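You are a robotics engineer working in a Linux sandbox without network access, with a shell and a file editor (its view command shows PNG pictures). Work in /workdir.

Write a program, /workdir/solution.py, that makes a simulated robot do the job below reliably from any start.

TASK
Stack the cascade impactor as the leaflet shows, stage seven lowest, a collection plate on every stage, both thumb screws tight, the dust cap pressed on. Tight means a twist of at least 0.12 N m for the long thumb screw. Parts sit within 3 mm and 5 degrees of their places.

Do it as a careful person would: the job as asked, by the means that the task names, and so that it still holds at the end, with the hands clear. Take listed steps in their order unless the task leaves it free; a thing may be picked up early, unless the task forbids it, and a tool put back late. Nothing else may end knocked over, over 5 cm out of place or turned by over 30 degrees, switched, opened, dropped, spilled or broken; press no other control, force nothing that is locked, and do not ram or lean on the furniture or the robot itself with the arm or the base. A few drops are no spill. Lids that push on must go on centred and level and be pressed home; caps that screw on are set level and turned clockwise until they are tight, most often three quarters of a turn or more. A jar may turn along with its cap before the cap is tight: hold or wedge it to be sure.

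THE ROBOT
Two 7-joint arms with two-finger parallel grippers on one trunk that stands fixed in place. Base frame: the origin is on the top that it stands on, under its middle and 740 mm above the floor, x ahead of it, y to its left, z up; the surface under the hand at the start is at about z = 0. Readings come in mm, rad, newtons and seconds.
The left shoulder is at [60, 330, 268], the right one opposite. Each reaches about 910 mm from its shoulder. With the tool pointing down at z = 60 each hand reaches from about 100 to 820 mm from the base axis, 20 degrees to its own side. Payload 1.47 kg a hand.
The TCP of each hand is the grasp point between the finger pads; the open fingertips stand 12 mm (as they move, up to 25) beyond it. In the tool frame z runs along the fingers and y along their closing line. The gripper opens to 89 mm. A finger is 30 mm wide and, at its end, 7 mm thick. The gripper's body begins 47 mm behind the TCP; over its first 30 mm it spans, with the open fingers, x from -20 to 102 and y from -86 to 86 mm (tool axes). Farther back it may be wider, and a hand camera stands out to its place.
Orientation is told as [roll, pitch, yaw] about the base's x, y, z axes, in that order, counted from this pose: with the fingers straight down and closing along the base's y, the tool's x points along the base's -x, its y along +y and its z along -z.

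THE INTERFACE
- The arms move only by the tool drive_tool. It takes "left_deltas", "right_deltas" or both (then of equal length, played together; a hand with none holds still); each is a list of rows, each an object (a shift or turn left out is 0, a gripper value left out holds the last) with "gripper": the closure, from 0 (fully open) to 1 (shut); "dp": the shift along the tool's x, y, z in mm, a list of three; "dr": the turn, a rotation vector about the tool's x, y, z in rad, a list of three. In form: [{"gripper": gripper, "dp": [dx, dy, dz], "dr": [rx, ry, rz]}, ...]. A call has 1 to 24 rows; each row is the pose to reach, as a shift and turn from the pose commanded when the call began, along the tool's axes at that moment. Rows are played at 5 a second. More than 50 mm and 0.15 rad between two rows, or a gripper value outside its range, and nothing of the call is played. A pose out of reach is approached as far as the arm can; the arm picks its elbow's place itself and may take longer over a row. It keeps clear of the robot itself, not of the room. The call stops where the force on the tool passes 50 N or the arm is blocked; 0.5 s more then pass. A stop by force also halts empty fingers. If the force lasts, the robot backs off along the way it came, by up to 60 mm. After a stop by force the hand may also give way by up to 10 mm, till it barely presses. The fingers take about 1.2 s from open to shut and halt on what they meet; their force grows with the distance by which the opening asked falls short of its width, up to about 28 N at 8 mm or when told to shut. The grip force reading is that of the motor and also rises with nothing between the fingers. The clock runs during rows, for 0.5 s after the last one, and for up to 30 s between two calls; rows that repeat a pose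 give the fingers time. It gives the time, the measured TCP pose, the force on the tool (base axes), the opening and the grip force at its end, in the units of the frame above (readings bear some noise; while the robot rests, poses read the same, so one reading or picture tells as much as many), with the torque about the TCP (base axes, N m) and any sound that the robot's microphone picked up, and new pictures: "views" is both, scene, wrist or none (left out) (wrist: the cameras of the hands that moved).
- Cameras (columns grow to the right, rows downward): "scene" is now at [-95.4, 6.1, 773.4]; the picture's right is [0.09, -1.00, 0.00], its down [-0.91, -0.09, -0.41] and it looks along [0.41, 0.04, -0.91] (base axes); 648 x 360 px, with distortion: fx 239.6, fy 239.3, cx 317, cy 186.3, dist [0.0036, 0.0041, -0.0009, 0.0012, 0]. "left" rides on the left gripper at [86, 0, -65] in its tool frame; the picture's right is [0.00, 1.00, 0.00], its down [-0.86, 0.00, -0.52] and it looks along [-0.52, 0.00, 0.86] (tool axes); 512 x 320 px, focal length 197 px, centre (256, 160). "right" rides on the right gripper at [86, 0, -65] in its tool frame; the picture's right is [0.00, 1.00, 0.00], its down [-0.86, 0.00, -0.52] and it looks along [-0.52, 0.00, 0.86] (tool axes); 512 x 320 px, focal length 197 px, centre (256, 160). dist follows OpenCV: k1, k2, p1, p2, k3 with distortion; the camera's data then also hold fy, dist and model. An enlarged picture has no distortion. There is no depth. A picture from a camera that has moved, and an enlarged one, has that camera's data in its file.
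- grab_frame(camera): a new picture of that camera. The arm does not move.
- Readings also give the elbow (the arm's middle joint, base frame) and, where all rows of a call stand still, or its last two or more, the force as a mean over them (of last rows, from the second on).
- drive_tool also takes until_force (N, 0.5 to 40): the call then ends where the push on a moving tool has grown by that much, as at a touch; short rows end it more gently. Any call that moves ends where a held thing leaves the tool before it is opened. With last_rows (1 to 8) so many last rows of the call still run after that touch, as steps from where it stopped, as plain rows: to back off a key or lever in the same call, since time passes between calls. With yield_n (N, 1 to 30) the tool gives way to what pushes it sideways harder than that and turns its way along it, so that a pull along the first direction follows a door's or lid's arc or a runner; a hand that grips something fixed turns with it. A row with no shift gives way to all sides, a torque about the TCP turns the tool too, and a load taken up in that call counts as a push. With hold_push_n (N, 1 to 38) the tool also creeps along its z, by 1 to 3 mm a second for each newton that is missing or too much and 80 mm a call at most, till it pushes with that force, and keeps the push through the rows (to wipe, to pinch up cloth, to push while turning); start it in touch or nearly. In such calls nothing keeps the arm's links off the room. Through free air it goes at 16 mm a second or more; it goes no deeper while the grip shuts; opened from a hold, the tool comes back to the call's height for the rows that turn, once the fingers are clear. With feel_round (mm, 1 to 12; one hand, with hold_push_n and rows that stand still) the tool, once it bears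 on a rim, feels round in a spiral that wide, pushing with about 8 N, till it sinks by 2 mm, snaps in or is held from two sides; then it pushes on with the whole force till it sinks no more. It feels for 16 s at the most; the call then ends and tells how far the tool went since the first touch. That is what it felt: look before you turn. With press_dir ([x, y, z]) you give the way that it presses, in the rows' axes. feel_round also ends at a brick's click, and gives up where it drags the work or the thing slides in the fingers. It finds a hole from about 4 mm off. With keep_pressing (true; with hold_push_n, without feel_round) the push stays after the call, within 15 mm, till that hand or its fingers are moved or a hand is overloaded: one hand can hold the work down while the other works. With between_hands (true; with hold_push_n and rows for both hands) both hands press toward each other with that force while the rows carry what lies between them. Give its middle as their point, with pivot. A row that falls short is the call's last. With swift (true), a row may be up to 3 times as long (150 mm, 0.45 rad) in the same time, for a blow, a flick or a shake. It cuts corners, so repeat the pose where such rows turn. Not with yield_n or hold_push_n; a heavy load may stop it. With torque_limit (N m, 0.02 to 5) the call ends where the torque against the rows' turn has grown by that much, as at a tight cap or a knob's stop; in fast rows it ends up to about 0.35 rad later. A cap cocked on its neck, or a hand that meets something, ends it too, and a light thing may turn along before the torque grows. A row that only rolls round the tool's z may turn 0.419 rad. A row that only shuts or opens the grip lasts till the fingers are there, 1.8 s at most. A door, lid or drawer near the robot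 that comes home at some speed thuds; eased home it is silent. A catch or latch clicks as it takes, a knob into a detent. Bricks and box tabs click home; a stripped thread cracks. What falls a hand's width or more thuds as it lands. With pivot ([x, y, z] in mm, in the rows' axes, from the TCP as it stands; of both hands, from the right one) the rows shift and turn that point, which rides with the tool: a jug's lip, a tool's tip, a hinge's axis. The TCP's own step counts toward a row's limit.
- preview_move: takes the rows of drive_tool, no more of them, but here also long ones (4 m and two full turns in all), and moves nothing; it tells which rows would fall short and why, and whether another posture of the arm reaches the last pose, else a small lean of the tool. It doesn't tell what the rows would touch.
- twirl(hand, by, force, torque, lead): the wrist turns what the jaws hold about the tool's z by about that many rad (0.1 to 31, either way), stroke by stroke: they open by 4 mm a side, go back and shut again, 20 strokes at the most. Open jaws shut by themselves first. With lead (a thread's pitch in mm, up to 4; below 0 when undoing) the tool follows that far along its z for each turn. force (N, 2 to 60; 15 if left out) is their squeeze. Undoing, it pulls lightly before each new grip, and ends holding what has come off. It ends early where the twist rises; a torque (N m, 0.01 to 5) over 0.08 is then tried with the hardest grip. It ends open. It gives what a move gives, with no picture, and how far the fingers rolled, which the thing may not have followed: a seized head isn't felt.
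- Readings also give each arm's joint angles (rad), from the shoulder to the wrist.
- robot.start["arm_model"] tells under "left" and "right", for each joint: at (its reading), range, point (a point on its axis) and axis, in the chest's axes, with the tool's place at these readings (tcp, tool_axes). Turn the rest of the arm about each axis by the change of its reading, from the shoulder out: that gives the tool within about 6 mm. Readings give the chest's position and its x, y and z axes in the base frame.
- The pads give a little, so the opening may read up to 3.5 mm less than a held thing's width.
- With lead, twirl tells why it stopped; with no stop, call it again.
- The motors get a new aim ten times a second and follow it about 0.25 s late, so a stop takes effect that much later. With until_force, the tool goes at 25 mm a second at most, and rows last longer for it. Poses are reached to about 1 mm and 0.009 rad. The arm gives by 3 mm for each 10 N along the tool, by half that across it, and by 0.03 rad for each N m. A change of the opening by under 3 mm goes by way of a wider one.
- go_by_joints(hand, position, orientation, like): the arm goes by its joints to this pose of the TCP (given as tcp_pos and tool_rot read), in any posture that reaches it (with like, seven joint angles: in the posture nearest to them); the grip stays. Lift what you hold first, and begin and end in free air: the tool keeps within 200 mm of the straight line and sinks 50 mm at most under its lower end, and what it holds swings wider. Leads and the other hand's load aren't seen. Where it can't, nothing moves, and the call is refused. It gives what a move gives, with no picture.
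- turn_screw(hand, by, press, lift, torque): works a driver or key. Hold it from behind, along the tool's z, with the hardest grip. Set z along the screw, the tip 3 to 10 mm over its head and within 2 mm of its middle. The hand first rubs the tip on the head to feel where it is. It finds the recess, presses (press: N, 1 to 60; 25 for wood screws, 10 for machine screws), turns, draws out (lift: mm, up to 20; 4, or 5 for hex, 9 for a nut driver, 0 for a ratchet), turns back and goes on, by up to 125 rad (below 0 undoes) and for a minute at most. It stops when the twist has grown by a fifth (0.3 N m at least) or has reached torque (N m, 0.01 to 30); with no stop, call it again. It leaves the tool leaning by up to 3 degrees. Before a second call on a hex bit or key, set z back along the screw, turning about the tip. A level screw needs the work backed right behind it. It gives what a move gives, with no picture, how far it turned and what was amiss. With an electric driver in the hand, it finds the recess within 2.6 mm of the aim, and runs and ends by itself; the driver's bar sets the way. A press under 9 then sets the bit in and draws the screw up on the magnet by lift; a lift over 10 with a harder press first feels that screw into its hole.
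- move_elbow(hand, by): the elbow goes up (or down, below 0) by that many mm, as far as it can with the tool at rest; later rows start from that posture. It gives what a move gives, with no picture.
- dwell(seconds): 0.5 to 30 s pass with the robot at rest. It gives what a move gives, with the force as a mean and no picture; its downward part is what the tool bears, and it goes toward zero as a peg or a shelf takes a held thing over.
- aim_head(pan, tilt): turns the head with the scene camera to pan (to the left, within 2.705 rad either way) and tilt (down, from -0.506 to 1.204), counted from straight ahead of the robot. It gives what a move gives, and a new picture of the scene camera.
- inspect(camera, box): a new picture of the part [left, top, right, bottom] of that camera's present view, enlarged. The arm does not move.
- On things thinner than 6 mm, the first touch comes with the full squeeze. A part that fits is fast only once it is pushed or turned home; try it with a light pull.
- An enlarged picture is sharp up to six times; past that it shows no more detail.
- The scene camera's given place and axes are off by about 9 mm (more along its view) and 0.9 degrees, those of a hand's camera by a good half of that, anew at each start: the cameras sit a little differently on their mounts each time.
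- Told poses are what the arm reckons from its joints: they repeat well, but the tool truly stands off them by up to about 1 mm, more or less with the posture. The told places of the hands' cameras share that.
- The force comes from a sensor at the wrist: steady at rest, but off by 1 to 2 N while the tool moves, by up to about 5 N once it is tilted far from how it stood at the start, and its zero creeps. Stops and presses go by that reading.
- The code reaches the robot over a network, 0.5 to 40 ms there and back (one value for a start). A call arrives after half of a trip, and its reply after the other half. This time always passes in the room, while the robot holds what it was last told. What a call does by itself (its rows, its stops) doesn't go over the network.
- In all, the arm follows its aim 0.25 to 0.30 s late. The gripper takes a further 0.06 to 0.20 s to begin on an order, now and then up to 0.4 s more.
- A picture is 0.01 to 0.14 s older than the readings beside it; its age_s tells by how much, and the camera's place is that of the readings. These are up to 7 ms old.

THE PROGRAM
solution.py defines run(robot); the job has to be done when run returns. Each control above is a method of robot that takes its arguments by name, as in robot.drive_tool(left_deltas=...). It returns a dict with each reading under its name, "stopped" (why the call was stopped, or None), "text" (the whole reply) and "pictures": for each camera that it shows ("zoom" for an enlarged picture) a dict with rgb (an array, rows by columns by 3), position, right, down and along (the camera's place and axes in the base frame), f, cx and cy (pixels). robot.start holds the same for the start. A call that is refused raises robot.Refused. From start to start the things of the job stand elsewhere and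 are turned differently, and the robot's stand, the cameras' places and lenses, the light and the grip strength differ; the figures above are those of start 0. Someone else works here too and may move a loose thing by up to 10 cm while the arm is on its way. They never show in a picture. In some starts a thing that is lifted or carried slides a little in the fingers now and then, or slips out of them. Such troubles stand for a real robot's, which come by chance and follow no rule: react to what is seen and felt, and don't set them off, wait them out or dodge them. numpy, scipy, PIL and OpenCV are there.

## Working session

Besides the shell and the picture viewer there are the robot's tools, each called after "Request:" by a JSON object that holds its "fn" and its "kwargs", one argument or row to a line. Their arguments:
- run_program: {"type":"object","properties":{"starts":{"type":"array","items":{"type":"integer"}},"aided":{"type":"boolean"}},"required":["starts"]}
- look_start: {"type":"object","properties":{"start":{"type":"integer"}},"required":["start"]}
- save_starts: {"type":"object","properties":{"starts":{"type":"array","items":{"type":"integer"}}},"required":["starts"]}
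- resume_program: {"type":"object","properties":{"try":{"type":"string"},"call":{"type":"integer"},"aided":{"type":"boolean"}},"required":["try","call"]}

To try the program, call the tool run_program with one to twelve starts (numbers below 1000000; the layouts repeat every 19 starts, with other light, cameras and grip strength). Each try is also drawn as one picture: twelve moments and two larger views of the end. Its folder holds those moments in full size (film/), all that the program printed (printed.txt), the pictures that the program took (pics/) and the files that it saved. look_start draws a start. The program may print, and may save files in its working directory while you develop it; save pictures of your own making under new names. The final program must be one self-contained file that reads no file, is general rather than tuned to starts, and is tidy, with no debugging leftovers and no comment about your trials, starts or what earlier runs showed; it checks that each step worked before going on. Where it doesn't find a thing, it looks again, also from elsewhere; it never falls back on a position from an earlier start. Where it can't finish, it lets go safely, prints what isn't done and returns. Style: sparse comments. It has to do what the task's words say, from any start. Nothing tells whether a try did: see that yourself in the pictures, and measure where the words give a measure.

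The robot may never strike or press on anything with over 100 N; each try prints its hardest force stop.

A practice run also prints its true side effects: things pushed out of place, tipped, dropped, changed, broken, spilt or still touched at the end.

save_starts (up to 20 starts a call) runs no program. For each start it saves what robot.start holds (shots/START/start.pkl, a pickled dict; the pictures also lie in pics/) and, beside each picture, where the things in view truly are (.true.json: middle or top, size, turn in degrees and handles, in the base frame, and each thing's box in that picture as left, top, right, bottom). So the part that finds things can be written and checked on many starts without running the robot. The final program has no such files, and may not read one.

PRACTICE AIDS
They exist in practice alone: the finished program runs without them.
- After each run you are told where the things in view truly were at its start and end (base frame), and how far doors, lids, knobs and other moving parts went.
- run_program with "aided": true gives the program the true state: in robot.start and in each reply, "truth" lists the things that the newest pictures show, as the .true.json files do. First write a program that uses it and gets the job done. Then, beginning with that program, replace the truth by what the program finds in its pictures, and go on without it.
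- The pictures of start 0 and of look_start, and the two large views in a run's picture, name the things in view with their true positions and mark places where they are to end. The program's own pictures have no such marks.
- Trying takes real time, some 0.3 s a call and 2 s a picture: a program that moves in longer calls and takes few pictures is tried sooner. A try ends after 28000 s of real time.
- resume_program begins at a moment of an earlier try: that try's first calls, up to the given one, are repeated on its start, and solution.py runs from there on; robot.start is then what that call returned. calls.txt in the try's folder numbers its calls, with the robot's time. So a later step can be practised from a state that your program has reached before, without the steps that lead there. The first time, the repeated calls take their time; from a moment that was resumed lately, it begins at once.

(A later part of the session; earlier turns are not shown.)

```bash
cd /workdir && cat src/a_geometry.py src/b_parts.py
```

```text
"""Assembles the cascade impactor of the leaflet. Lengths are in mm, angles in rad."""
from contextlib import suppress
from functools import cache, partial
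from itertools import product

import cv2
import numpy as np
from scipy.optimize import least_squares
from scipy.sparse.csgraph import dijkstra
from scipy.spatial.transform import Rotation


class Trouble(Exception):
    """A step did not work."""


class Blocked(Trouble):
    """There is no clear way."""


class Dropped(Trouble):
    """A part has slipped out of the fingers."""


# ---------------------------------------------------------------- geometry

UP = np.array([0.0, 0.0, 1.0])
DOWN = np.diag([-1.0, 1.0, -1.0])


def wrap(angle, period=2 * np.pi):
    return (angle + period / 2) % period - period / 2


def norm(v):
    return np.linalg.norm(v, axis=-1)


def unit(v):
    return v / np.maximum(norm(v), 1e-9)[..., None]


def apart(a, b):
    return norm(np.subtract(a, b)[..., :2])


def bearing(v):
    return np.arctan2(v[1], v[0])


def heading(angle):
    return np.stack([np.cos(angle), np.sin(angle), np.zeros_like(angle)], -1)


def turn(axis, angle):
    angle = np.asarray(angle, float)
    i, j = (axis + 1) % 3, (axis + 2) % 3
    m = np.zeros(angle.shape + (3, 3))
    m[..., axis, axis] = 1
    m[..., i, i] = m[..., j, j] = np.cos(angle)
    m[..., j, i], m[..., i, j] = np.sin(angle), -np.sin(angle)
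    return m


def spin(rotvec):
    return Rotation.from_rotvec(rotvec).as_matrix()


def rotvec(matrix):
    return Rotation.from_matrix(matrix).as_rotvec()


def down(yaw, lean=0.0):
    return turn(2, yaw) @ DOWN @ turn(1, lean)


def grid(*axes):
    return np.stack(np.meshgrid(*axes, indexing='ij'), -1).reshape(-1, len(axes))


def beads(a, b, radius, pitch=None):
    """Spheres (x, y, z, r) strung from a to b."""
    count = int(np.ceil(norm(np.subtract(b, a)) / (pitch or radius))) + 1
    return np.c_[np.linspace(a, b, count), np.full(count, radius)]


# ---------------------------------------------------------------- the arms' shape

SIDE = {'left': 1, 'right': -1}
UPPER_ARM = np.array([52.5, 0.0, 293.0])
FOREARM = np.array([-77.5, 0.0, 342.5])
WRIST_TO_TCP = np.array([-76.0, 0.0, 246.8])
FLANGE = np.diag([-1.0, -1.0, 1.0])
JOINT_LOW = np.array([-3.054, -2.024, -3.054, -0.052, -3.054, -1.658, -3.054])
JOINT_HIGH = np.array([3.054, 2.059, 3.054, 3.159, 3.054, 3.106, 3.054])
DRAWN_IN = np.array([0, -0.6, 0, 1.9, 0, 1.84, 0])
PARKED = np.array([0, -0.45, 0, 1.3, 0, 2.29, 0])
FULL_OPENING = 89.0
CAMERA_PLACE = np.array([86.2, 0.0, -65.3])
CAMERA_TILT = 0.5436
CAMERA_AXES = turn(1, -CAMERA_TILT) @ turn(2, np.pi / 2)

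# (joint frame, origin: shoulder, elbow or wrist, spheres) of the right arm; the left is its mirror image
LINKS = [
    (0, 0, beads((0, 0, -250), (0, 0, 0), 48, 32)),
    (1, 0, beads((0, 80, 0), (0, 80, 135), 49)),
    (1, 0, beads((0, 15, 120), (0, 0, 210), 50)),
    (2, 0, beads((25, 5, 255), (52, 15, 293), 48)),
    (3, 1, beads((0, -75, 0), (-77, -70, 125), 44)),
    (3, 1, beads((-77, -10, 120), (-77, 0, 235), 42)),
    (4, 2, beads((0, -45, -65), (0, -55, 0), 34)),
    (5, 2, beads((0, 0, 0), (-38, 0, 0), 39)),
    (5, 2, beads((-76, 0, 0), (-76, 0, 112), 39)),
    (5, 2, np.array([[-76, 0, 148, 48.0]])),
]
SHOULDER_RADIUS = 55.0
COLUMN = len(LINKS[0][2])
INNER_LINKS = sum(len(link[2]) for link in LINKS[:4])
OUTER_LINKS = sum(len(link[2]) for link in LINKS[:6])
ALL_LINKS = sum(len(link[2]) for link in LINKS)


def shoulder(hand):
    return np.array([60.0, 330.0 * SIDE[hand], 268.0])


def joint_signs(hand):
    return np.where(np.arange(7) % 2, 1, -SIDE[hand])


def fingertip(opening):
    """How far the fingertips stand beyond the TCP."""
    return np.sqrt(55.0 ** 2 - (opening / 2 - 9) ** 2) - 30


def hand_spheres(opening, shut=None):
    """The gripper in the tool frame, while its fingers move between two openings."""
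    half = opening / 2
    tip = fingertip(opening if shut is None else shut)
    spheres = [(87, 0, -79, 24), (55, 0, -105, 24), (-46, 0, -100, 23), (0, 0, -72, 26)]
    for s in (1, -1):
        spheres += [(x, s * (half + 4), tip - 4, 4.5) for x in (-11, 0, 11)]
        spheres += [(x, s * (half + 7), tip - z, 7.5) for x in (-8, 8) for z in (18, 33)]
        spheres += [(0, s * (half + 10), tip - 50, 14), (0, s * (half + 22), tip - 63, 14),
                    (0, s * (47 + 0.72 * half), tip - 67 - 0.37 * half, 10),
                    (0, s * 34, -68, 22), (0, s * 42, -94, 29), (0, s * 44, -165, 15)]
    return np.array(spheres, float)


def chain(hand, q):
    """Joint frames, the (shoulder, elbow, wrist) points, the TCP and the tool axes."""
    q = np.asarray(q) * joint_signs(hand)
    frames = [turn(2, q[..., 0])]
    for k in range(1, 7):
        frames.append(frames[-1] @ turn(1 if k % 2 else 2, q[..., k]))
    elbow = shoulder(hand) + frames[2] @ UPPER_ARM
    wrist = elbow + frames[3] @ FOREARM
    points = (np.broadcast_to(shoulder(hand), elbow.shape), elbow, wrist)
    return frames, points, wrist + frames[5] @ WRIST_TO_TCP, frames[6] @ FLANGE


def tool_pose(hand, q):
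    return chain(hand, q)[2:]


def arm_spheres(hand, q, tool):
    frames, points, tcp, axes = chain(hand, np.atleast_2d(q))
    mirror = [1, -SIDE[hand], 1]
    placed = [(frames[f], points[o], s[:, :3] * mirror) for f, o, s in LINKS] + [(axes, tcp, tool[:, :3])]
    centres = np.concatenate([p[:, None] + s @ m.transpose(0, 2, 1) for m, p, s in placed], 1)
    return centres, np.concatenate([link[2][:, 3] for link in LINKS] + [tool[:, 3]])


def joint_room(q):
    return np.minimum(q - JOINT_LOW, JOINT_HIGH - q).min(-1)


def postures(hand, tcp, axes):
    """Joint angles that put the tool at a pose, sampled along the last joint."""
    q7 = np.arange(-3, 3.001, 0.05)
    r6 = axes @ FLANGE @ turn(2, -q7)
    reach = tcp - r6 @ WRIST_TO_TCP - shoulder(hand)
    a, b = norm(UPPER_ARM), norm(FOREARM)
    bend = (norm(reach) ** 2 - a * a - b * b) / (2 * a * b)
    q4 = np.arcsin(UPPER_ARM[0] / a) - np.arcsin(FOREARM[0] / b) + np.arccos(np.clip(bend, -1, 1))
    folded = UPPER_ARM + turn(1, q4) @ FOREARM
    slant = np.arctan2(folded[:, 0], folded[:, 2])
    reach = unit(reach)
    along = (reach * r6[:, :, 1]).sum(1)
    across = r6[:, :, 1] - along[:, None] * reach
    share = -along / np.tan(q4 - slant) / np.maximum(norm(across), 1e-9)
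    ok = (np.abs(bend) < 0.985) & (np.abs(share) < 1)
    q7, r6, reach, q4, slant, across, share = (v[ok] for v in (q7, r6, reach, q4, slant, unit(across), share))
    found = []
    for way in (1, -1):
        out = share[:, None] * across + way * np.sqrt(1 - share ** 2)[:, None] * np.cross(reach, across)
        r3 = np.stack([out, np.cross(reach, out), reach], 2) @ turn(1, -slant)
        wrist = (r3 @ turn(1, q4)).transpose(0, 2, 1) @ r6
        q1, q3 = np.arctan2(r3[:, 1, 2], r3[:, 0, 2]), np.arctan2(r3[:, 2, 1], -r3[:, 2, 0])
        q2 = np.arccos(np.clip(r3[:, 2, 2], -1, 1))
        rest = [q4, np.arctan2(-wrist[:, 0, 1], wrist[:, 1, 1]), np.arctan2(-wrist[:, 2, 0], wrist[:, 2, 2]), q7]
        found += [np.stack([q1, q2, q3] + rest, 1), np.stack([wrap(q1 + np.pi), -q2, wrap(q3 + np.pi)] + rest, 1)]
    q = np.vstack(found) * joint_signs(hand)
    return q[joint_room(q) > 0.04]


def follow(hand, q, tcp, axes):
    """Where postures end up when the tool goes straight to a pose, and whether they get there."""
    for _ in range(12):
        frames, points, at, now = chain(hand, q)
        error = np.c_[(tcp - at) / 300, rotvec(axes @ now.transpose(0, 2, 1))]
        size = norm(error)
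        if size.max() < 2e-3:
            break
        pivots = np.stack([points[o] for o in (0, 0, 0, 1, 2, 2)] + [at], 1)
        about = np.stack([m[:, :, 1 if k % 2 else 2] for k, m in enumerate(frames)], 1) * joint_signs(hand)[:, None]
        rates = np.concatenate([np.cross(about, at[:, None] - pivots) / 300, about], 2)
        step = error * np.minimum(1, 0.12 / np.maximum(size, 1e-9))[:, None]
        q = q + (rates @ np.linalg.solve(rates.transpose(0, 2, 1) @ rates + 1e-3 * np.eye(6), step[..., None]))[..., 0]
    return q, (size < 5e-3) & (joint_room(q) > 0.06) & (q[:, 3] > 0.6)


def awkwardness(q):
    twist = q[:, 2] * np.maximum(np.abs(np.sin(q[:, 1])), 0.4)
    stretched = np.maximum(1.15 - q[:, 3], 0)
    cramped = np.maximum(0.2 - joint_room(q), 0)
    return twist ** 2 + 0.5 * q[:, 4] ** 2 + 0.06 * q[:, 6] ** 2 + 4 * stretched ** 2 + 8 * cramped


def ordinary(q):
    """Whether go_by_joints finds postures again from their tool poses: the wrist ahead, the tool down."""
    frames, points, _, axes = chain('right', q)
    ahead = ((points[2] - points[0]) * frames[0][..., 0]).sum(-1)
    return (ahead > 55) & (axes[..., 2, 2] < -0.65) & (np.abs(q[..., 5] - 1.45) < 1.3)


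def pieces(hand, a, b):
    """The stops of a joint move between which the tool's way is nearly straight."""
    way = tool_pose(hand, np.linspace(a, b, 9))[0]
    if norm(way - np.linspace(way[0], way[-1], 9)).max() < 130 and abs(b[6] - a[6]) < 4.5:
        return [b]
    return pieces(hand, a, (a + b) / 2) + pieces(hand, (a + b) / 2, b)


# ---------------------------------------------------------------- keeping clear

def block(at, top, radius=0.0, half=(0.0, 0.0), yaw=0.0, foot=-50.0):
    """An upright obstacle: a rectangle grown by a radius."""
    return [at[0], at[1], np.cos(yaw), np.sin(yaw), half[0], half[1], radius, foot, top]


def block_distance(points, blocks):
    x, y, c, s, a, b, radius, foot, top = np.array(blocks, np.float32).T
    points = np.asarray(points, np.float32)
    dx, dy, z = points[..., :1] - x, points[..., 1:2] - y, points[..., 2:]
    u, v = np.abs(c * dx + s * dy) - a, np.abs(c * dy - s * dx) - b
    beside = np.sqrt(np.maximum(u, 0) ** 2 + np.maximum(v, 0) ** 2) + np.minimum(np.maximum(u, v), 0) - radius
    over = np.maximum(z - top, foot - z)
    inside = np.minimum(np.maximum(beside, over), 0)
    return (np.sqrt(np.maximum(beside, 0) ** 2 + np.maximum(over, 0) ** 2) + inside).min(-1)


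def sphere_gap(a, a_radii, b, b_radii):
    squares = (a * a).sum(-1)[..., None] + (b * b).sum(-1)[..., None, :] - 2 * a @ b.swapaxes(-1, -2)
    return (np.sqrt(np.maximum(squares, 0)) - a_radii[:, None] - b_radii).min((-1, -2))


def leeway(gap, berth=14.0):
    """What a gap to the robot's own body counts for: its controller keeps a wider berth."""
    return (gap - berth) / 2


MAST = np.vstack([beads((0, 0, 110), (-165, 0, 850), 20, 25), (-125, 0, 810, 100)])
MAST_FOOT = [block((0, 0), 58, 49), block((0, 0), 100, 42), block((-15, 0), 115, 5, (80, 22), 0, 85)]
ARM_FEET = [b for hand in SIDE for b in (block(shoulder(hand), 14, 64),
                                         block(shoulder(hand) - [60, 0, 0], 50, 10, (30, 18)))]


class Space:
    """What one arm, with the spheres of its hand and load, has to keep clear of."""

    def __init__(self, hand, tool, blocks, spheres):
        self.hand, self.tool, self.blocks, self.spheres = hand, tool, blocks, spheres

    def clearance(self, q):
        centres, radii = arm_spheres(self.hand, q, self.tool)
        moving, moving_radii = centres[:, COLUMN:], radii[COLUMN:]
        inner = centres[:, :INNER_LINKS], radii[:INNER_LINKS]
        gaps = [
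            (block_distance(moving, self.blocks) - moving_radii).min(1),
            (centres[:, COLUMN:ALL_LINKS + 3, 2] - radii[COLUMN:ALL_LINKS + 3]).min(1) - 8,
            leeway(sphere_gap(moving, moving_radii, self.spheres[:, :3], self.spheres[:, 3])),
            leeway(sphere_gap(centres[:, OUTER_LINKS:], radii[OUTER_LINKS:], *inner), 20),
        ]
        return np.min(gaps, 0)

    def between(self, a, b):
        return np.linspace(a, b, int(np.abs(b - a) @ [6, 6, 4, 5, 2, 3, 1] / 0.25) + 3)

    def detours(self, ends, count):
        """Postures to go by: folded, with the tool moved off from either end, and random ones between these."""
        nodes = [ends * [1, 0, 0, 0, 0, 0, 1] + folded for folded in (DRAWN_IN, PARKED)]
        offsets = np.vstack([np.outer([70, 160, 280], UP)] + [90 * heading(np.arange(6.0)) + z * UP for z in (0, 120)])
        for end in ends:
            tcp, axes = tool_pose(self.hand, end)
            moved, reached = follow(self.hand, np.tile(end, (len(offsets), 1)), tcp + offsets, axes)
            nodes.append(moved[reached])
        nodes = np.vstack(nodes)
        chance = np.random.default_rng(0)
        mixed = nodes[chance.integers(len(nodes), size=(2, count))].mean(0) + chance.normal(0, 0.25, (count, 7))
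        nodes = np.vstack([nodes, mixed])
        return nodes[(joint_room(nodes) > 0.05) & (nodes[:, 3] > 0.7) & ordinary(nodes)]

    def route(self, start, goal):
        """Postures that lead from start to goal by straight, clear joint moves."""
        ends = np.array([start, goal])
        margins = np.minimum(self.clearance(ends) - 2, 20)
        floor = tool_pose(self.hand, ends)[0][:, 2].min() - 25

        def wanted(q):
            return np.minimum((margins + np.maximum(norm(q[:, None] - ends) - 0.3, 0) * 15).min(1), 16)

        def passable(a, b):
            q = self.between(a, b)
            at = tool_pose(self.hand, q)[0]
            return at[:, 2].min() > floor and np.all(ordinary(q) | (norm(q - start) < 0.7)) and all(
                np.all(self.clearance(q[k::3]) > wanted(q[k::3])) for k in range(3))

        if passable(start, goal):
            return [goal]
        for count in (60, 500):
            extra = self.detours(ends, count)
            nodes = np.vstack([ends, extra[self.clearance(extra) > wanted(extra)]])
            costs = norm((nodes[:, None] - nodes) * [1, 1, 1, 1, 0.6, 0.6, 0.2]) ** (1 + (count > 60)) + 0.25
            checked = set()
            for _ in range(3 * count):
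                previous = dijkstra(costs, indices=1, return_predecessors=True)[1]
                if previous[0] < 0:
                    break
                path = [0]
                while path[-1] != 1:
                    path.append(previous[path[-1]])
                for a, b in zip(path, path[1:]):
                    if (a, b) not in checked and not passable(nodes[a], nodes[b]):
                        costs[a, b] = costs[b, a] = 0
                        break
                    checked.add((a, b))
                else:
                    DEBUG('route', count, _, len(nodes), len(path))
                    return list(nodes[path[1:]])
        raise Blocked(f'no clear way for the {self.hand} arm')


# ---------------------------------------------------------------- the parts
# An outline is an array of edge points, each with its place, its direction and the way that it faces.

def ring(radius, z, at=0.0, outward=False):
    out = heading(np.linspace(0, 2 * np.pi, int(2.5 * radius) + 16, endpoint=False) + radius)
    return np.stack([radius * out + [at, 0, z], np.cross(UP, out), out if outward else 0 * out + UP], 1)


def line(a, b, facing=UP, pitch=3.0):
    points = np.linspace(a, b, int(norm(np.subtract(b, a)) / pitch) + 3)[1:-1]
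    return np.stack([points, 0 * points + unit(np.subtract(b, a)), 0 * points + facing], 1)


def rectangle(a, b, z, outward=False, pitch=3.0):
    corners = np.array([[a, b, z], [-a, b, z], [-a, -b, z], [a, -b, z], [a, b, z]], float)
    return np.vstack([line(p, q, np.cross(unit(q - p), UP) if outward else UP, pitch)
                      for p, q in zip(corners, corners[1:])])


def spigot(z):
    return np.vstack([ring(27.9, z), ring(21.1, z + 4), ring(23, z + 4), ring(24, z + 3.3), ring(20.2, z + 3.3)])


class Kind:
    def __init__(self, name, width, height, bite, outline, length=None, border=4):
        self.name, self.width, self.height, self.length = name, width, height, length or width
        self.bite = bite  # height of the fingertips over the part's foot
        self.size = max(width, height)
        self.border = border  # round the part in a close-up; a fluted knob looks round only from afar
        self.outline = np.vstack(outline)

    @property
    def waist(self):
        """The height of the middle of a turned part's widest band."""
        r, z = SECTIONS[self].T
        return z[r == r.max()].mean()

    def spheres(self):
        if self is SCREW:
            return beads(4 * UP, SHANK * UP, 4, 12)
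        if self is YOKE:
            return np.c_[grid(np.linspace(-68, 68, 7), [-10, 0, 10], [6]), np.full(21, 6)]
        return np.c_[(self.width / 2 - 5) * heading(np.arange(8) * np.pi / 4) + 5 * UP, np.full(8, 5)]


SEAT_HEIGHT, STAGE_PITCH, LUG_HEIGHT, CONE_SHOULDER = 34.0, 18.0, 2.0, 32.0
POST_SPAN, POST_HEIGHT, SHANK, STAND_FLOOR, STAND_HEIGHT = 60.0, 75.0, 143.0, 8.0, 60.0
THREAD_PITCH = 1.0
STAGE_ORDER = ['black', 'purple', 'blue', 'green', 'yellow', 'orange', 'red']
HUES = {'red': 0, 'orange': 24, 'yellow': 48, 'green': 138, 'blue': 218, 'purple': 272}

POSTS = np.vstack([ring(r, z, s * POST_SPAN) for s in (1, -1) for r, z in ((8.9, 75), (5.9, 75), (3.15, 72))])
BASE = Kind('base', 90, 75, 16, [spigot(SEAT_HEIGHT), POSTS, rectangle(85, 45, 12, pitch=5)], 170)
STAGE = Kind('stage', 56, 22, 3.5, [spigot(STAGE_PITCH), ring(28, 0.6, outward=True)])
PLATE = Kind('plate', 39, 10, 3.5, [ring(19.6, 10), ring(17.2, 10), ring(19.4, 0.5, outward=True)])
FILTER = Kind('filter', 39, 10, 3.5, [ring(19.6, 10), ring(19.4, 0.5, outward=True)])
CONE = Kind('cone', 56, 62, 3.5, [ring(27.9, 18), ring(15, 32), ring(8.9, 60.8), ring(8, 62), ring(5.4, 62),
                                  ring(28, 0.6, outward=True)])
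YOKE = Kind('yoke', 32, 11, 2.5, [rectangle(74, 16, 11), rectangle(74, 16, 0, True), ring(9.8, 11),
                                  ring(3.8, 11, POST_SPAN), ring(3.8, 11, -POST_SPAN)], 148)
SCREW = Kind('screw', 24, 155, 143.5, [ring(11.1, 155), ring(11.8, SHANK + 0.6, outward=True)], border=35)
CAP = Kind('cap', 24, 15.4, 4, [ring(10.4, 15.4), ring(11.9, 14), ring(11.9, 0.3, outward=True)])
POST = Kind('post', 18, POST_HEIGHT, 20, [ring(8.9, POST_HEIGHT)])
FOOTPRINT = np.vstack([POSTS, rectangle(85, 45, 12)])
TUBE_TOP = np.vstack([ring(8.9, -1.2), ring(8, 0), ring(5.4, 0)])
YOKE_HOLE = np.vstack([ring(3.8, 0), ring(3.8, -YOKE.height, outward=True) * [[1], [1], [-1]]])
SCREW_TIP = np.vstack([line((0, s * r, a), (0, s * r, b), (-1, 0, 0), 2)
                       for s in (1, -1) for r, a, b in ((3, 0, 14), (2.4, 18, 40))]
                      + [ring(3, 0, outward=True), ring(2.4, 14, outward=True)] * 2)

# (radius, height) round the sections of the turned parts: up the outside and back through the inside
SECTIONS = {kind: np.array(section, float) for kind, section in {
    STAGE: [(28, 0), (28, 18), (24, 18), (23.8, 22), (20.4, 22), (20.2, 18), (0, 18), (0, 14), (24.8, 14), (24.8, 0)],
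    CONE: [(28, 0), (28, 18), (15, 32), (9, 32), (9, 62), (5.4, 62), (0, 14), (24.8, 14), (24.8, 0)],
    PLATE: [(19.5, 0), (19.5, 10), (17.2, 10), (17.2, 3), (0, 3), (0, 0)],
    FILTER: [(19.5, 0), (19.5, 10), (0, 10), (0, 0)],
    CAP: [(11.9, 0), (11.9, 14), (10.4, 15.4), (0, 15.4), (0, 11), (9.3, 11), (9.3, 0)],
    SCREW: [(2.6, 0), (2.6, SHANK), (11.7, SHANK), (11.7, 155), (0, 155), (0, 0)],
}.items()}


def waist_height(kind, up):
    """How high a turned part's waist is when it rests on the table with its axis pointing this way."""
    r, z = SECTIONS[kind].T
    return np.max(r * norm(up[:2]) + (kind.waist - z) * up[2])


class Thing:
    """A part on the table, by the middle of its foot."""

    def __init__(self, kind, at, yaw=0.0, colour=None, score=0.0):
        self.kind, self.at, self.yaw, self.colour, self.score = kind, np.array(at, float), yaw, colour, score
        self.rough = self.relayed = False
        self.filter_votes = {FILTER: 1, PLATE: -1}.get(kind, 0)

    @property
    def name(self):
        return f'{self.colour} {self.kind.name}' if self.colour else self.kind.name

    def blocks(self):
        at, kind = self.at, self.kind
        grown = 8.0 if self.rough and kind.height > 70 else 0.0
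        if kind is BASE:
            posts = [block(at + s * POST_SPAN * heading(self.yaw), POST_HEIGHT, 9 + grown) for s in (1, -1)]
            return posts + [block(at, 12, grown, (85, 45), self.yaw), block(at, SEAT_HEIGHT + 4, 28 + grown),
                            block(at, 27, 4 + grown, (0, 46), self.yaw)]
        if kind is YOKE:
            return [block(at, at[2] + kind.height, grown, (74, 16), self.yaw)]
        if kind is CONE:
            return [block(at, at[2] + top, radius) for top, radius in ((19, 28), (26, 22), (32, 15), (62, 9))]
        return [block(at, at[2] + kind.height, kind.width / 2 + grown)]

    def resembles(self, other):
        return self.name == other.name or {self.kind, other.kind} == {PLATE, FILTER}

    def outranks(self, earlier):
        """Whether this sighting is to be believed over an earlier one at the same place."""
        if self.resembles(earlier):
            return earlier.rough or not self.rough
        weight, earlier_weight = (t.score * t.kind.length * (0.6 if t.rough else 1) for t in (self, earlier))
        return weight > earlier_weight


def overlap(a, b, margin=-8.0):
    small, large = sorted((a, b), key=lambda thing: thing.kind.length)
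    return block_distance(small.at * [1, 1, 0] - 20 * UP, large.blocks()) < small.kind.width / 2 + margin
```

```bash
cd /workdir && cat src/c_vision.py
```

```text
# ---------------------------------------------------------------- pictures

def edge_field(image):
    """Edge strength relative to the local contrast, as a vector at twice the angle of the edge's normal."""
    smooth = cv2.GaussianBlur(image, (0, 0), 0.8)
    gx, gy = cv2.Sobel(smooth, -1, 1, 0) / 8, cv2.Sobel(smooth, -1, 0, 1) / 8
    xx, yy, xy = (gx * gx).sum(2), (gy * gy).sum(2), (gx * gy).sum(2)
    energy = xx + yy
    scale = cv2.dilate(energy, np.ones((5, 5))) + 4 * np.median(energy[::3, ::3]) + 0.3
    return np.dstack([(xx - yy) / scale, 2 * xy / scale])


def without_shadows(field):
    levels = (127.5 + 127 * field).astype(np.uint8)
    return field + 1 - np.dstack([cv2.medianBlur(part, 13) for part in cv2.split(levels)]) / np.float32(127)


def lookup(image, uv, border=cv2.BORDER_CONSTANT):
    flat = np.clip(uv, -9999, 9999).astype(np.float32).reshape(-1, uv.shape[-2], 2)
    values = cv2.remap(image, flat, None, cv2.INTER_LINEAR, borderMode=border)
    return values.reshape(uv.shape[:-1] + image.shape[2:])


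def distinct(ranked, spacing, count):
    kept = []
    while len(ranked) and len(kept) < count:
        kept.append(ranked[0])
        ranked = ranked[norm(ranked - ranked[0]) > spacing]
    return np.array(kept)


class View:
    def __init__(self, position, axes, f, centre, rgb):
        self.position, self.axes, self.f, self.centre = position, axes, f, np.array(centre)
        self.rgb = np.asarray(rgb, np.float32)
        self.size = np.array(self.rgb.shape[1::-1])
        self.fields = {}
        self.told = self.tool = None
        self.close = False

    @classmethod
    def of(cls, picture):
        rgb, f, centre = picture['rgb'], picture['f'], (picture['cx'] - 0.5, picture['cy'] - 0.5)
        if 'dist' in picture:
            lens = np.array([[f, 0, centre[0]], [0, f, centre[1]], [0, 0, 1]])
            rgb = cv2.undistort(np.ascontiguousarray(rgb), lens, np.array(picture['dist'], float))
        axes = spin(rotvec(np.stack([picture[k] for k in ('right', 'down', 'along')], 1)))
        return cls(np.array(picture['position'], float), axes, f, centre, rgb)

    def pixels(self, points):
        seen = (points - self.position) @ self.axes
        return seen[..., :2] / np.maximum(seen[..., 2:], 1) * self.f + self.centre

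    def on_plane(self, uv, z):
        rays = np.insert((uv - self.centre) / self.f, 2, 1, -1) @ self.axes.T
        return self.position + rays * (z - self.position[2]) / np.minimum(rays[..., 2:], -0.05)

    def frames(self, points):
        uv = self.pixels(points)
        return np.all((uv > 1) & (uv < self.size - 2), -1)

    def grain(self, points):
        """The stretch of the table that a pixel covers."""
        steps = np.stack([self.pixels(points + e) - self.pixels(points) for e in np.eye(3)[:2]], -1)
        return np.maximum(np.abs(np.linalg.det(steps)), 1e-6) ** -0.5

    def colours(self, points):
        return lookup(self.rgb, self.pixels(points), cv2.BORDER_REPLICATE)

    def edges(self, blur=0):
        if not self.fields:
            self.fields[0] = without_shadows(edge_field(self.rgb)) if self.close else edge_field(self.rgb)
        if blur not in self.fields:
            self.fields[blur] = cv2.GaussianBlur(self.fields[0], (0, 0), blur)
        return self.fields[blur]

    def match(self, outline, at, axes, blur=0):
        """How well an outline lies on edges, from about 0 to 1, for one pose or many."""
        seen_axes = (axes.swapaxes(-1, -2) @ self.axes).astype(np.float32)
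        outline = outline.astype(np.float32)
        points = outline[:, 0] @ seen_axes + ((at - self.position) @ self.axes).astype(np.float32)[..., None, :]
        ways = outline[:, 1] @ seen_axes
        flat = points[..., :2] / np.maximum(points[..., 2:], 1)
        dx, dy = np.moveaxis(ways[..., :2] - flat * ways[..., 2:], -1, 0)
        field = lookup(self.edges(blur), flat * self.f + self.centre.astype(np.float32))
        along = (field[..., 0] * (dy * dy - dx * dx) - 2 * field[..., 1] * dx * dy) / (dx * dx + dy * dy + 1e-9)
        return along.mean(-1)

    def facing(self, outline, at, axes):
        return outline[((self.position - at - outline[:, 0] @ axes.T) * (outline[:, 2] @ axes.T)).sum(1) > 0]

    def fit(self, outline, at, axes, across, depth=0.0, turns=(0, 0, 0), pivot=None):
        """The best (place, axes, match) of an outline within the given ranges, found from coarse to fine."""
        outline = self.facing(outline, at, axes)
        pivot = np.median(outline[:, 0, 2]) * UP if pivot is None else pivot
        ranges = np.r_[np.broadcast_to(across, 2), depth, turns]
        free = np.flatnonzero(ranges)

        def poses(values):
            x = np.zeros((len(values), 6))
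            x[:, free] = values
            middle = at + axes @ pivot + x[:, :2] @ axes[:, :2].T
            rays = self.position - middle
            turned = axes @ spin(x[:, 3:])
            return middle + rays * x[:, 2:3] / (rays @ axes[:, 2:]) - turned @ pivot, turned

        places, turned = poses(np.vstack([np.zeros(len(free)), np.eye(len(free)) * 1e-3]))
        uv = self.pixels(places[:, None] + outline[:, 0] @ turned.transpose(0, 2, 1))
        per_pixel = np.minimum(1e-3 / np.maximum(norm(uv[1:] - uv[0]).max(1), 1e-9), ranges[free])
        step = 1.0
        while np.prod(2 * np.round(ranges[free] / per_pixel / step) + 1) > 2500:
            step *= 1.2
        tried = grid(*[np.arange(-n, n + 1) for n in np.round(ranges[free] / per_pixel / step)]) * step
        around = grid(*[[-1, 0, 1]] * len(free))
        around = around[np.abs(around).sum(1) <= 2]
        while True:
            scores = self.match(outline[::2] if step > 2 else outline, *poses(tried * per_pixel), int(step / 1.7))
            best = distinct(tried[np.argsort(-scores)[:300]], 1.5 * max(step, 1), 14 if step > 0.7 else 3)
            if step < 0.1:
                place, turned = poses(best[:1] * per_pixel)
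                return place[0], turned[0], float(scores.max())
            step *= 0.7
            tried = (best[:, None] + around * step).reshape(-1, len(free))
            tried = np.clip(tried, -ranges[free] / per_pixel, ranges[free] / per_pixel)


# ---------------------------------------------------------------- finding things

def shade(view, at, z, radii):
    """Colours on circles round a part's axis, relative to the table's colour."""
    around = heading(np.linspace(0, 2 * np.pi, 24, endpoint=False))
    own = view.colours(np.vstack([at * [1, 1, 0] + z * UP + r * around for r in radii]))
    table = view.colours(np.vstack([at * [1, 1, 0] + z * UP + (max(radii) + r) * around for r in (18, 25, 32)]))
    return own / np.maximum(np.median(table, 0), 1)


def colour_name(shades):
    hue, saturation, value = cv2.cvtColor(np.median(shades, 0).reshape(1, 1, 3), cv2.COLOR_RGB2HSV)[0, 0]
    if saturation > 0.33 and saturation * value > 0.2:
        return min(HUES, key=lambda name: abs(wrap(hue - HUES[name], 360)))
    return 'black' if value < 0.55 else 'grey'


def unbroken(view, outline, at, axes):
    """Whether every side of a round outline lies on edges."""
    outline = view.facing(outline, at, axes)
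    sides = bearing(outline[:, 0].T) % (2 * np.pi) // (np.pi / 3)
    return min(view.match(outline[sides == k], at, axes) for k in range(6)) > 0.12


def examine(view, kind, at, across, depth=0.0, yaw=None):
    """The thing with the shape of this kind that stands near a place, or None."""
    sweep = {BASE: np.pi / 2 if yaw is None else 0.1, YOKE: 0.1}.get(kind, 0)
    if kind in (PLATE, FILTER):
        foot, _, score = view.fit(FILTER.outline, at, np.eye(3), across, depth)
        face = shade(view, foot, foot[2] + 10, (5, 10, 14, 16)).mean(1)
        kind = FILTER if score > 0.48 and face.mean() > 1.25 and face.std() < 0.07 * face.mean() else PLATE
    at, axes, score = view.fit(kind.outline, at, turn(2, yaw or 0.0), across, depth, (0, 0, sweep))
    colour, right = None, False
    if kind is STAGE:
        colour = colour_name(shade(view, at, at[2] + 20, (19, 22, 25)))
        right = colour != 'grey' and score > 0.25
    elif kind in (PLATE, FILTER):
        right = score > 0.3 and colour_name(shade(view, at, at[2] + 10, (5, 10, 18))) == 'grey'
    elif kind is CAP:
        right = score > 0.42 and colour_name(shade(view, at, at[2] + 15, (3, 7))) == 'red'
    elif kind is SCREW:
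        face = shade(view, at, at[2] + 155, (2, 5, 8)).mean(1)
        least_score, most_grain = (0.33, 0.16) if view.close else (0.42, 0.07)
        right = score > least_score and face.mean() < 0.7 and face.std() < most_grain * face.mean()
    elif kind is CONE:
        bore = shade(view, at, at[2] + 62, (1, 2.5)).mean()
        right = score > 0.27 and bore < 0.8 and colour_name(shade(view, at, at[2] + 24, (20, 24))) == 'grey'
    elif kind is BASE:
        right = score > 0.29 and view.match(POSTS, at, axes) > 0.15
    elif kind is YOKE:
        right = score > 0.35
    if right and (kind in (CONE, BASE, YOKE) or unbroken(view, kind.outline, at, axes)):
        return Thing(kind, at, bearing(axes[:, 0]), colour, score)
    return None


def ring_peaks(field, radius):
    """Pixels round which edges form a circle of this radius, the clearest first."""
    v, u = np.mgrid[-int(radius) - 3:int(radius) + 4, -int(radius) - 3:int(radius) + 4]
    band = np.exp(-0.5 * ((np.hypot(u, v) - radius) / 0.7) ** 2)
    angle = 2 * np.arctan2(v, u)
    response = sum(cv2.filter2D(field[..., k], -1, band * wave(angle) / band.sum())
                   for k, wave in enumerate((np.cos, np.sin)))
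    peaks = np.argwhere((response > 0.17) & (response == cv2.dilate(response, np.ones((13, 13)))))
    return peaks[np.argsort(-response[tuple(peaks.T)])]


def legible(view, points, zoom=1):
    steep = apart(points, view.position) < 1.45 * view.position[2]
    return view.frames(points) & (view.grain(points) < 2.1 * zoom) & steep


def bare(view, at, radius):
    """Whether the table shows no edge round a place."""
    steps = np.arange(-radius, radius + 0.1, 1.5)
    patch = grid(steps, steps, [0.0]).reshape(len(steps), len(steps), 3)
    grey = cv2.GaussianBlur(np.log(view.colours(at * [1, 1, 0] + patch) + 10), (0, 0), 1)
    contrast = np.abs(grey - cv2.GaussianBlur(grey, (0, 0), 3)).max(2)
    return np.percentile(contrast[norm(patch) < radius], 98) < 0.03


def detect(view, in_sight, depth):
    """All parts that a picture shows; in_sight tells which points it can show at all."""
    cells = grid(np.arange(-330, 880, 30.0), np.arange(-930, 931, 30.0), [0.0])
    cells = cells[legible(view, cells)]
    if len(cells) < 4:
        return []
    pitch = float(np.clip(np.median(view.grain(cells)), 0.9, 1.4))
    xs, ys = (np.arange(cells[:, k].min() - 45, cells[:, k].max() + 45, pitch) for k in (0, 1))
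    ground = grid(xs, ys, [0.0]).reshape(len(xs), len(ys), 3)
    flat = view.colours(ground)
    field = edge_field(flat) * view.frames(ground)[..., None]
    guesses = []
    for kinds, radius, z in (([STAGE, CONE], 28, 18), ([STAGE], 22, 22), ([PLATE], 19.3, 10), ([CAP], 11.5, 14),
                             ([BASE], 22, 38), ([BASE], 28, 34), ([SCREW], 11.7, 163)):
        shrink = 1 - z / view.position[2]
        if shrink < 0.3:
            continue
        tops = view.position + (ground[tuple(ring_peaks(field, radius / shrink / pitch).T)] - view.position) * shrink
        for top in tops[in_sight(tops)][:25]:
            colour = colour_name(shade(view, top, z, (0.4 * radius, 0.75 * radius)))
            suits = {STAGE: colour != 'grey', CAP: colour == 'red', SCREW: shade(view, top, z, (3, 7)).mean() < 0.7}
            foot = top * [1, 1, 0]
            guesses += [(kind, foot + STAND_FLOOR * UP * (kind is SCREW), None) for kind in kinds
                        if suits.get(kind, colour == 'grey')]
    brightness = cv2.GaussianBlur(flat.max(2), (0, 0), 1)
    table = cv2.resize(cv2.medianBlur(brightness[::6, ::6].astype(np.uint8), 25), brightness.shape[::-1])
    for blob in cv2.findContours((brightness < 0.6 * table).astype(np.uint8), cv2.RETR_LIST, cv2.CHAIN_APPROX_NONE)[0]:
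        middle, (a, b), angle = cv2.minAreaRect(ground[blob[:, 0, 1], blob[:, 0, 0], :2].astype(np.float32))
        if 135 < max(a, b) < 175 and 26 < min(a, b) < 58:
            at = view.position + (np.r_[middle, 0] - view.position) * (1 - 5.5 / view.position[2])
            if in_sight(at[None])[0]:
                guesses.append((YOKE, at * [1, 1, 0], np.radians(angle + 90 * (b > a))))
    found = []
    for kind, at, yaw in guesses:
        if not any(thing.kind is kind and apart(thing.at, at) < 8 for thing in found):
            thing = examine(view, kind, at, 6, depth, yaw)
            if thing:
                top = thing.at + (at[2] + kind.height / 2) * UP if kind is not SCREW else thing.at + kind.height * UP
                level = view.on_plane(view.pixels(top), top[2] - thing.at[2] + at[2])
                thing.at = np.r_[level[:2], at[2]]
                found.append(thing)
    kept = []
    for thing in sorted(found, key=lambda t: -t.score * t.kind.width):
        if not any(overlap(thing, other) for other in kept):
            kept.append(thing)
    return [thing for thing in kept
            if view.frames(thing.at + thing.kind.outline[:, 0] @ turn(2, thing.yaw).T).mean() > 0.95]


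@cache
def contour(kind, beside, above):
    """The edges of a turned part that show from a point beside its axis, along its x, and above its foot."""
    section = SECTIONS[kind]
    edges = [ring(r, z) for r, z in section if r]
    for (r, z), (next_r, next_z) in zip(section, section[1:]):
        grazed = r + (next_r - r) / (next_z - z) * (above - z) if next_z > z else np.inf
        if abs(grazed) < beside:
            edges += [line(r * out + z * UP, next_r * out + next_z * UP, pitch=2)
                      for out in heading(np.arccos(grazed / beside) * np.array([1, -1]))]
    edges = np.vstack(edges)
    rays = edges[:, :1] + unit([beside, 0, above] - edges[:, :1]) * np.arange(1.5, 60, 1.5)[:, None]
    solid = cv2.fillPoly(np.zeros((640, 120), np.uint8), [(4 * section + [0, 4]).astype(np.int32)], 1)
    inside = lookup(cv2.erode(solid, None), np.stack([4 * norm(rays[..., :2]), 4 * rays[..., 2] + 4], -1))
    return edges[~inside.any(1)]


def support(views, kind, waists, ups, blur):
    """How much of the edges in the views a turned part explains, for poses that lie close together."""
    feet, total = waists - kind.waist * ups, 0
    for view in views:
        eye = view.position - feet.mean(0)
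        across = unit(np.cross(ups, eye))
        axes = np.stack([np.cross(across, ups), across, ups], -1)
        outline = contour(kind, *np.round(eye @ axes[0], -1)[::2])
        match = view.match(outline[::1 + int(blur)], feet, axes, int(blur * view.f / norm(eye)))
        total += match * np.sqrt(len(outline) / (5 * kind.width))
    return total / len(views) * (1 + 0.07 * ups[:, 2])


def tumbled(views, kind, places, shunned):
    """The best (support, waist, axis) of a turned part that lies anyhow near one of these places."""
    step = 0.07 if kind is SCREW else np.pi / 11
    tilts = [1.3, 1.5] if kind is SCREW else np.arange(7 if kind is FILTER else 12) * step
    attitudes = [np.sin(tilt) * heading(way) + np.cos(tilt) * UP for tilt in tilts
                 for way in np.linspace(0, 2 * np.pi, int(2 * np.pi * np.sin(tilt) / step) + 1, endpoint=False)]
    stereo = len(views) > 1
    offsets = grid(*[np.arange(-18, 19, 3.0)] * 2, [0, 10, 21] if stereo else [0])
    guesses = []
    for place, up in product(places, attitudes):
        waists = place * [1, 1, 0] + offsets + waist_height(kind, up) * UP
        scores = support(views, kind, waists, up[None], 1.6) * clear_of(waists, shunned)
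        guesses.append(np.r_[scores.max(), waists[scores.argmax()], 30 * up])
    chance, poses = np.random.default_rng(0), []
    for guess in distinct(np.array(sorted(guesses, key=lambda g: -g[0])), 13, 16):
        waist, up = guess[1:4], unit(guess[4:])
        for spread in 2.5 * 0.8 ** np.arange(12):
            steps = np.vstack([np.zeros(6), chance.normal(0, spread, (120, 6))])
            waists, ups = waist + steps[:, :3] * [1, 1, stereo], unit(up + 2 * steps[:, 3:] / kind.size)
            scores = support(views, kind, waists, ups, spread / 2) * clear_of(waists, shunned)
            waist, up = waists[scores.argmax()], ups[scores.argmax()]
        poses.append((scores.max(), waist, up))
    DEBUG('poses', *[(round(s, 2), int(np.degrees(np.arccos(u[2])))) for s, _, u in sorted(poses, key=lambda p: -p[0])[:8]]) if stereo else 0
    return max(poses, key=lambda pose: pose[0])


def clear_of(points, places):
    return np.all(apart(points[..., None, :], np.reshape(places, (-1, 3))) > 13, -1)


def strays(view, thing, places, shunned):
    """The (support, waist, axis) poses in which a fallen part may lie at these places, the best first."""
    colour = thing.colour or {CAP: 'red', SCREW: 'black'}.get(thing.kind, 'grey')
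    places = [at for at in places if not bare(view, at, thing.kind.width / 2)
              and colour_name(shade(view, at, at[2], (2, 4, 12))[:48]) == colour]
    places = distinct(np.array(places), 22, 150)
    poses = [tumbled([view], thing.kind, places[k:k + 15], shunned) for k in range(0, len(places), 15)]
    return sorted(poses, key=lambda pose: -pose[0])


LEAFLET_HALF_WIDTH, LEAFLET_RUN, LEAFLET_HEIGHT, LEAFLET_FOOT, TABLE_DEPTH = 210.0, 140.0, 264.0, 190.0, 900.0


def find_leaflet(view):
    """The middle of the leaflet's front edge and the bearing in which it leans back, or None."""
    def sheet(across, up):
        return np.stack(np.broadcast_arrays(up * LEAFLET_RUN, across * LEAFLET_HALF_WIDTH, up * LEAFLET_HEIGHT), -1)

    grey = np.log(view.rgb.mean(2) + 10)
    ink = np.minimum(cv2.morphologyEx(grey, cv2.MORPH_BLACKHAT, np.ones((7, 7))), 0.3)
    ink = cv2.GaussianBlur(ink, (0, 0), 3)
    inside = sheet(*grid(np.linspace(-0.85, 0.85, 7), np.linspace(0.1, 0.8, 5)).T)
    beside = sheet(*np.vstack([grid([-1.2, 1.2], [0.1, 0.4, 0.8]), grid([-0.7, 0, 0.7], [-0.1, 1.15])]).T)
    places = grid(np.arange(150, 800, 15.0), np.arange(-550, 550, 15.0), [0.0])
    corners = sheet(np.array([-1, 1, 1, -1, -1]), np.array([0, 0, 1, 1, 0]))
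    outline = np.vstack([line(a, b, (-1, 0, 0.5), 8) for a, b in zip(corners, corners[1:])])
    fits = []
    for yaw in np.arange(-1.4, 1.41, 0.1):
        on, off = (lookup(ink, view.pixels(places[:, None] + points @ turn(2, yaw).T)) for points in (inside, beside))
        printed = np.sqrt(on).mean(1) - 0.5 * np.sqrt(off).mean(1)
        fits.append(view.fit(outline, places[printed.argmax()], turn(2, yaw), 70, 0, (0, 0, 0.08)))

    def merit(fit):
        paper, table = (lookup(grey, view.pixels(fit[0] + sheet(*np.vstack([
            grid(np.linspace(-1, 1, 20), [-out]), grid([-1 - out, 1 + out], np.linspace(0, 0.5, 8))]).T) @ fit[1].T))
            for out in (-0.02, 0.04))
        return fit[2] + np.clip(paper - table, 0, 0.25).mean()

    fits = sorted(fits, key=merit)[-8:]
    at, axes, score = max(fits + [view.fit(outline, *fit[:2], 25, 30, (0, 0, 0.12)) for fit in fits], key=merit)
    return (view.on_plane(view.pixels(at), 0), bearing(axes[:, 0])) if score > 0.22 else None


def leaflet_blocks(at, yaw):
    fronts = np.arange(8) / 8 * LEAFLET_RUN
    return [block(at + (front + LEAFLET_FOOT) / 2 * heading(yaw), (k + 1) / 8 * LEAFLET_HEIGHT, 8,
                  ((LEAFLET_FOOT - front) / 2, LEAFLET_HALF_WIDTH + 10), yaw) for k, front in enumerate(fronts)]


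def find_wall(view, at, yaw):
    """A point and the bearing of the wall, from the dark ledge at the table's back behind the leaflet."""
    grey = np.log(view.rgb.mean(2) + 10)
    along = np.r_[-700:-250:15, 250:700:15][:, None]
    best = []
    for angle in yaw + np.arange(-0.22, 0.221, 0.015):
        for distance in np.arange(200, 400, 5.0):
            ledge = at + distance * heading(angle) + along * heading(angle + np.pi / 2)
            front, dark, back = (lookup(grey, view.pixels(ledge + d * heading(angle)), cv2.BORDER_REPLICATE)
                                 for d in (-25, 0, 55))
            best.append((np.clip(np.minimum(front, back) - dark, 0, 0.3).mean(), distance, angle))
    score, distance, angle = max(best)
    if score < 0.04:
        distance, angle = 220, yaw
    return at + (distance + 10) * heading(angle), angle
```

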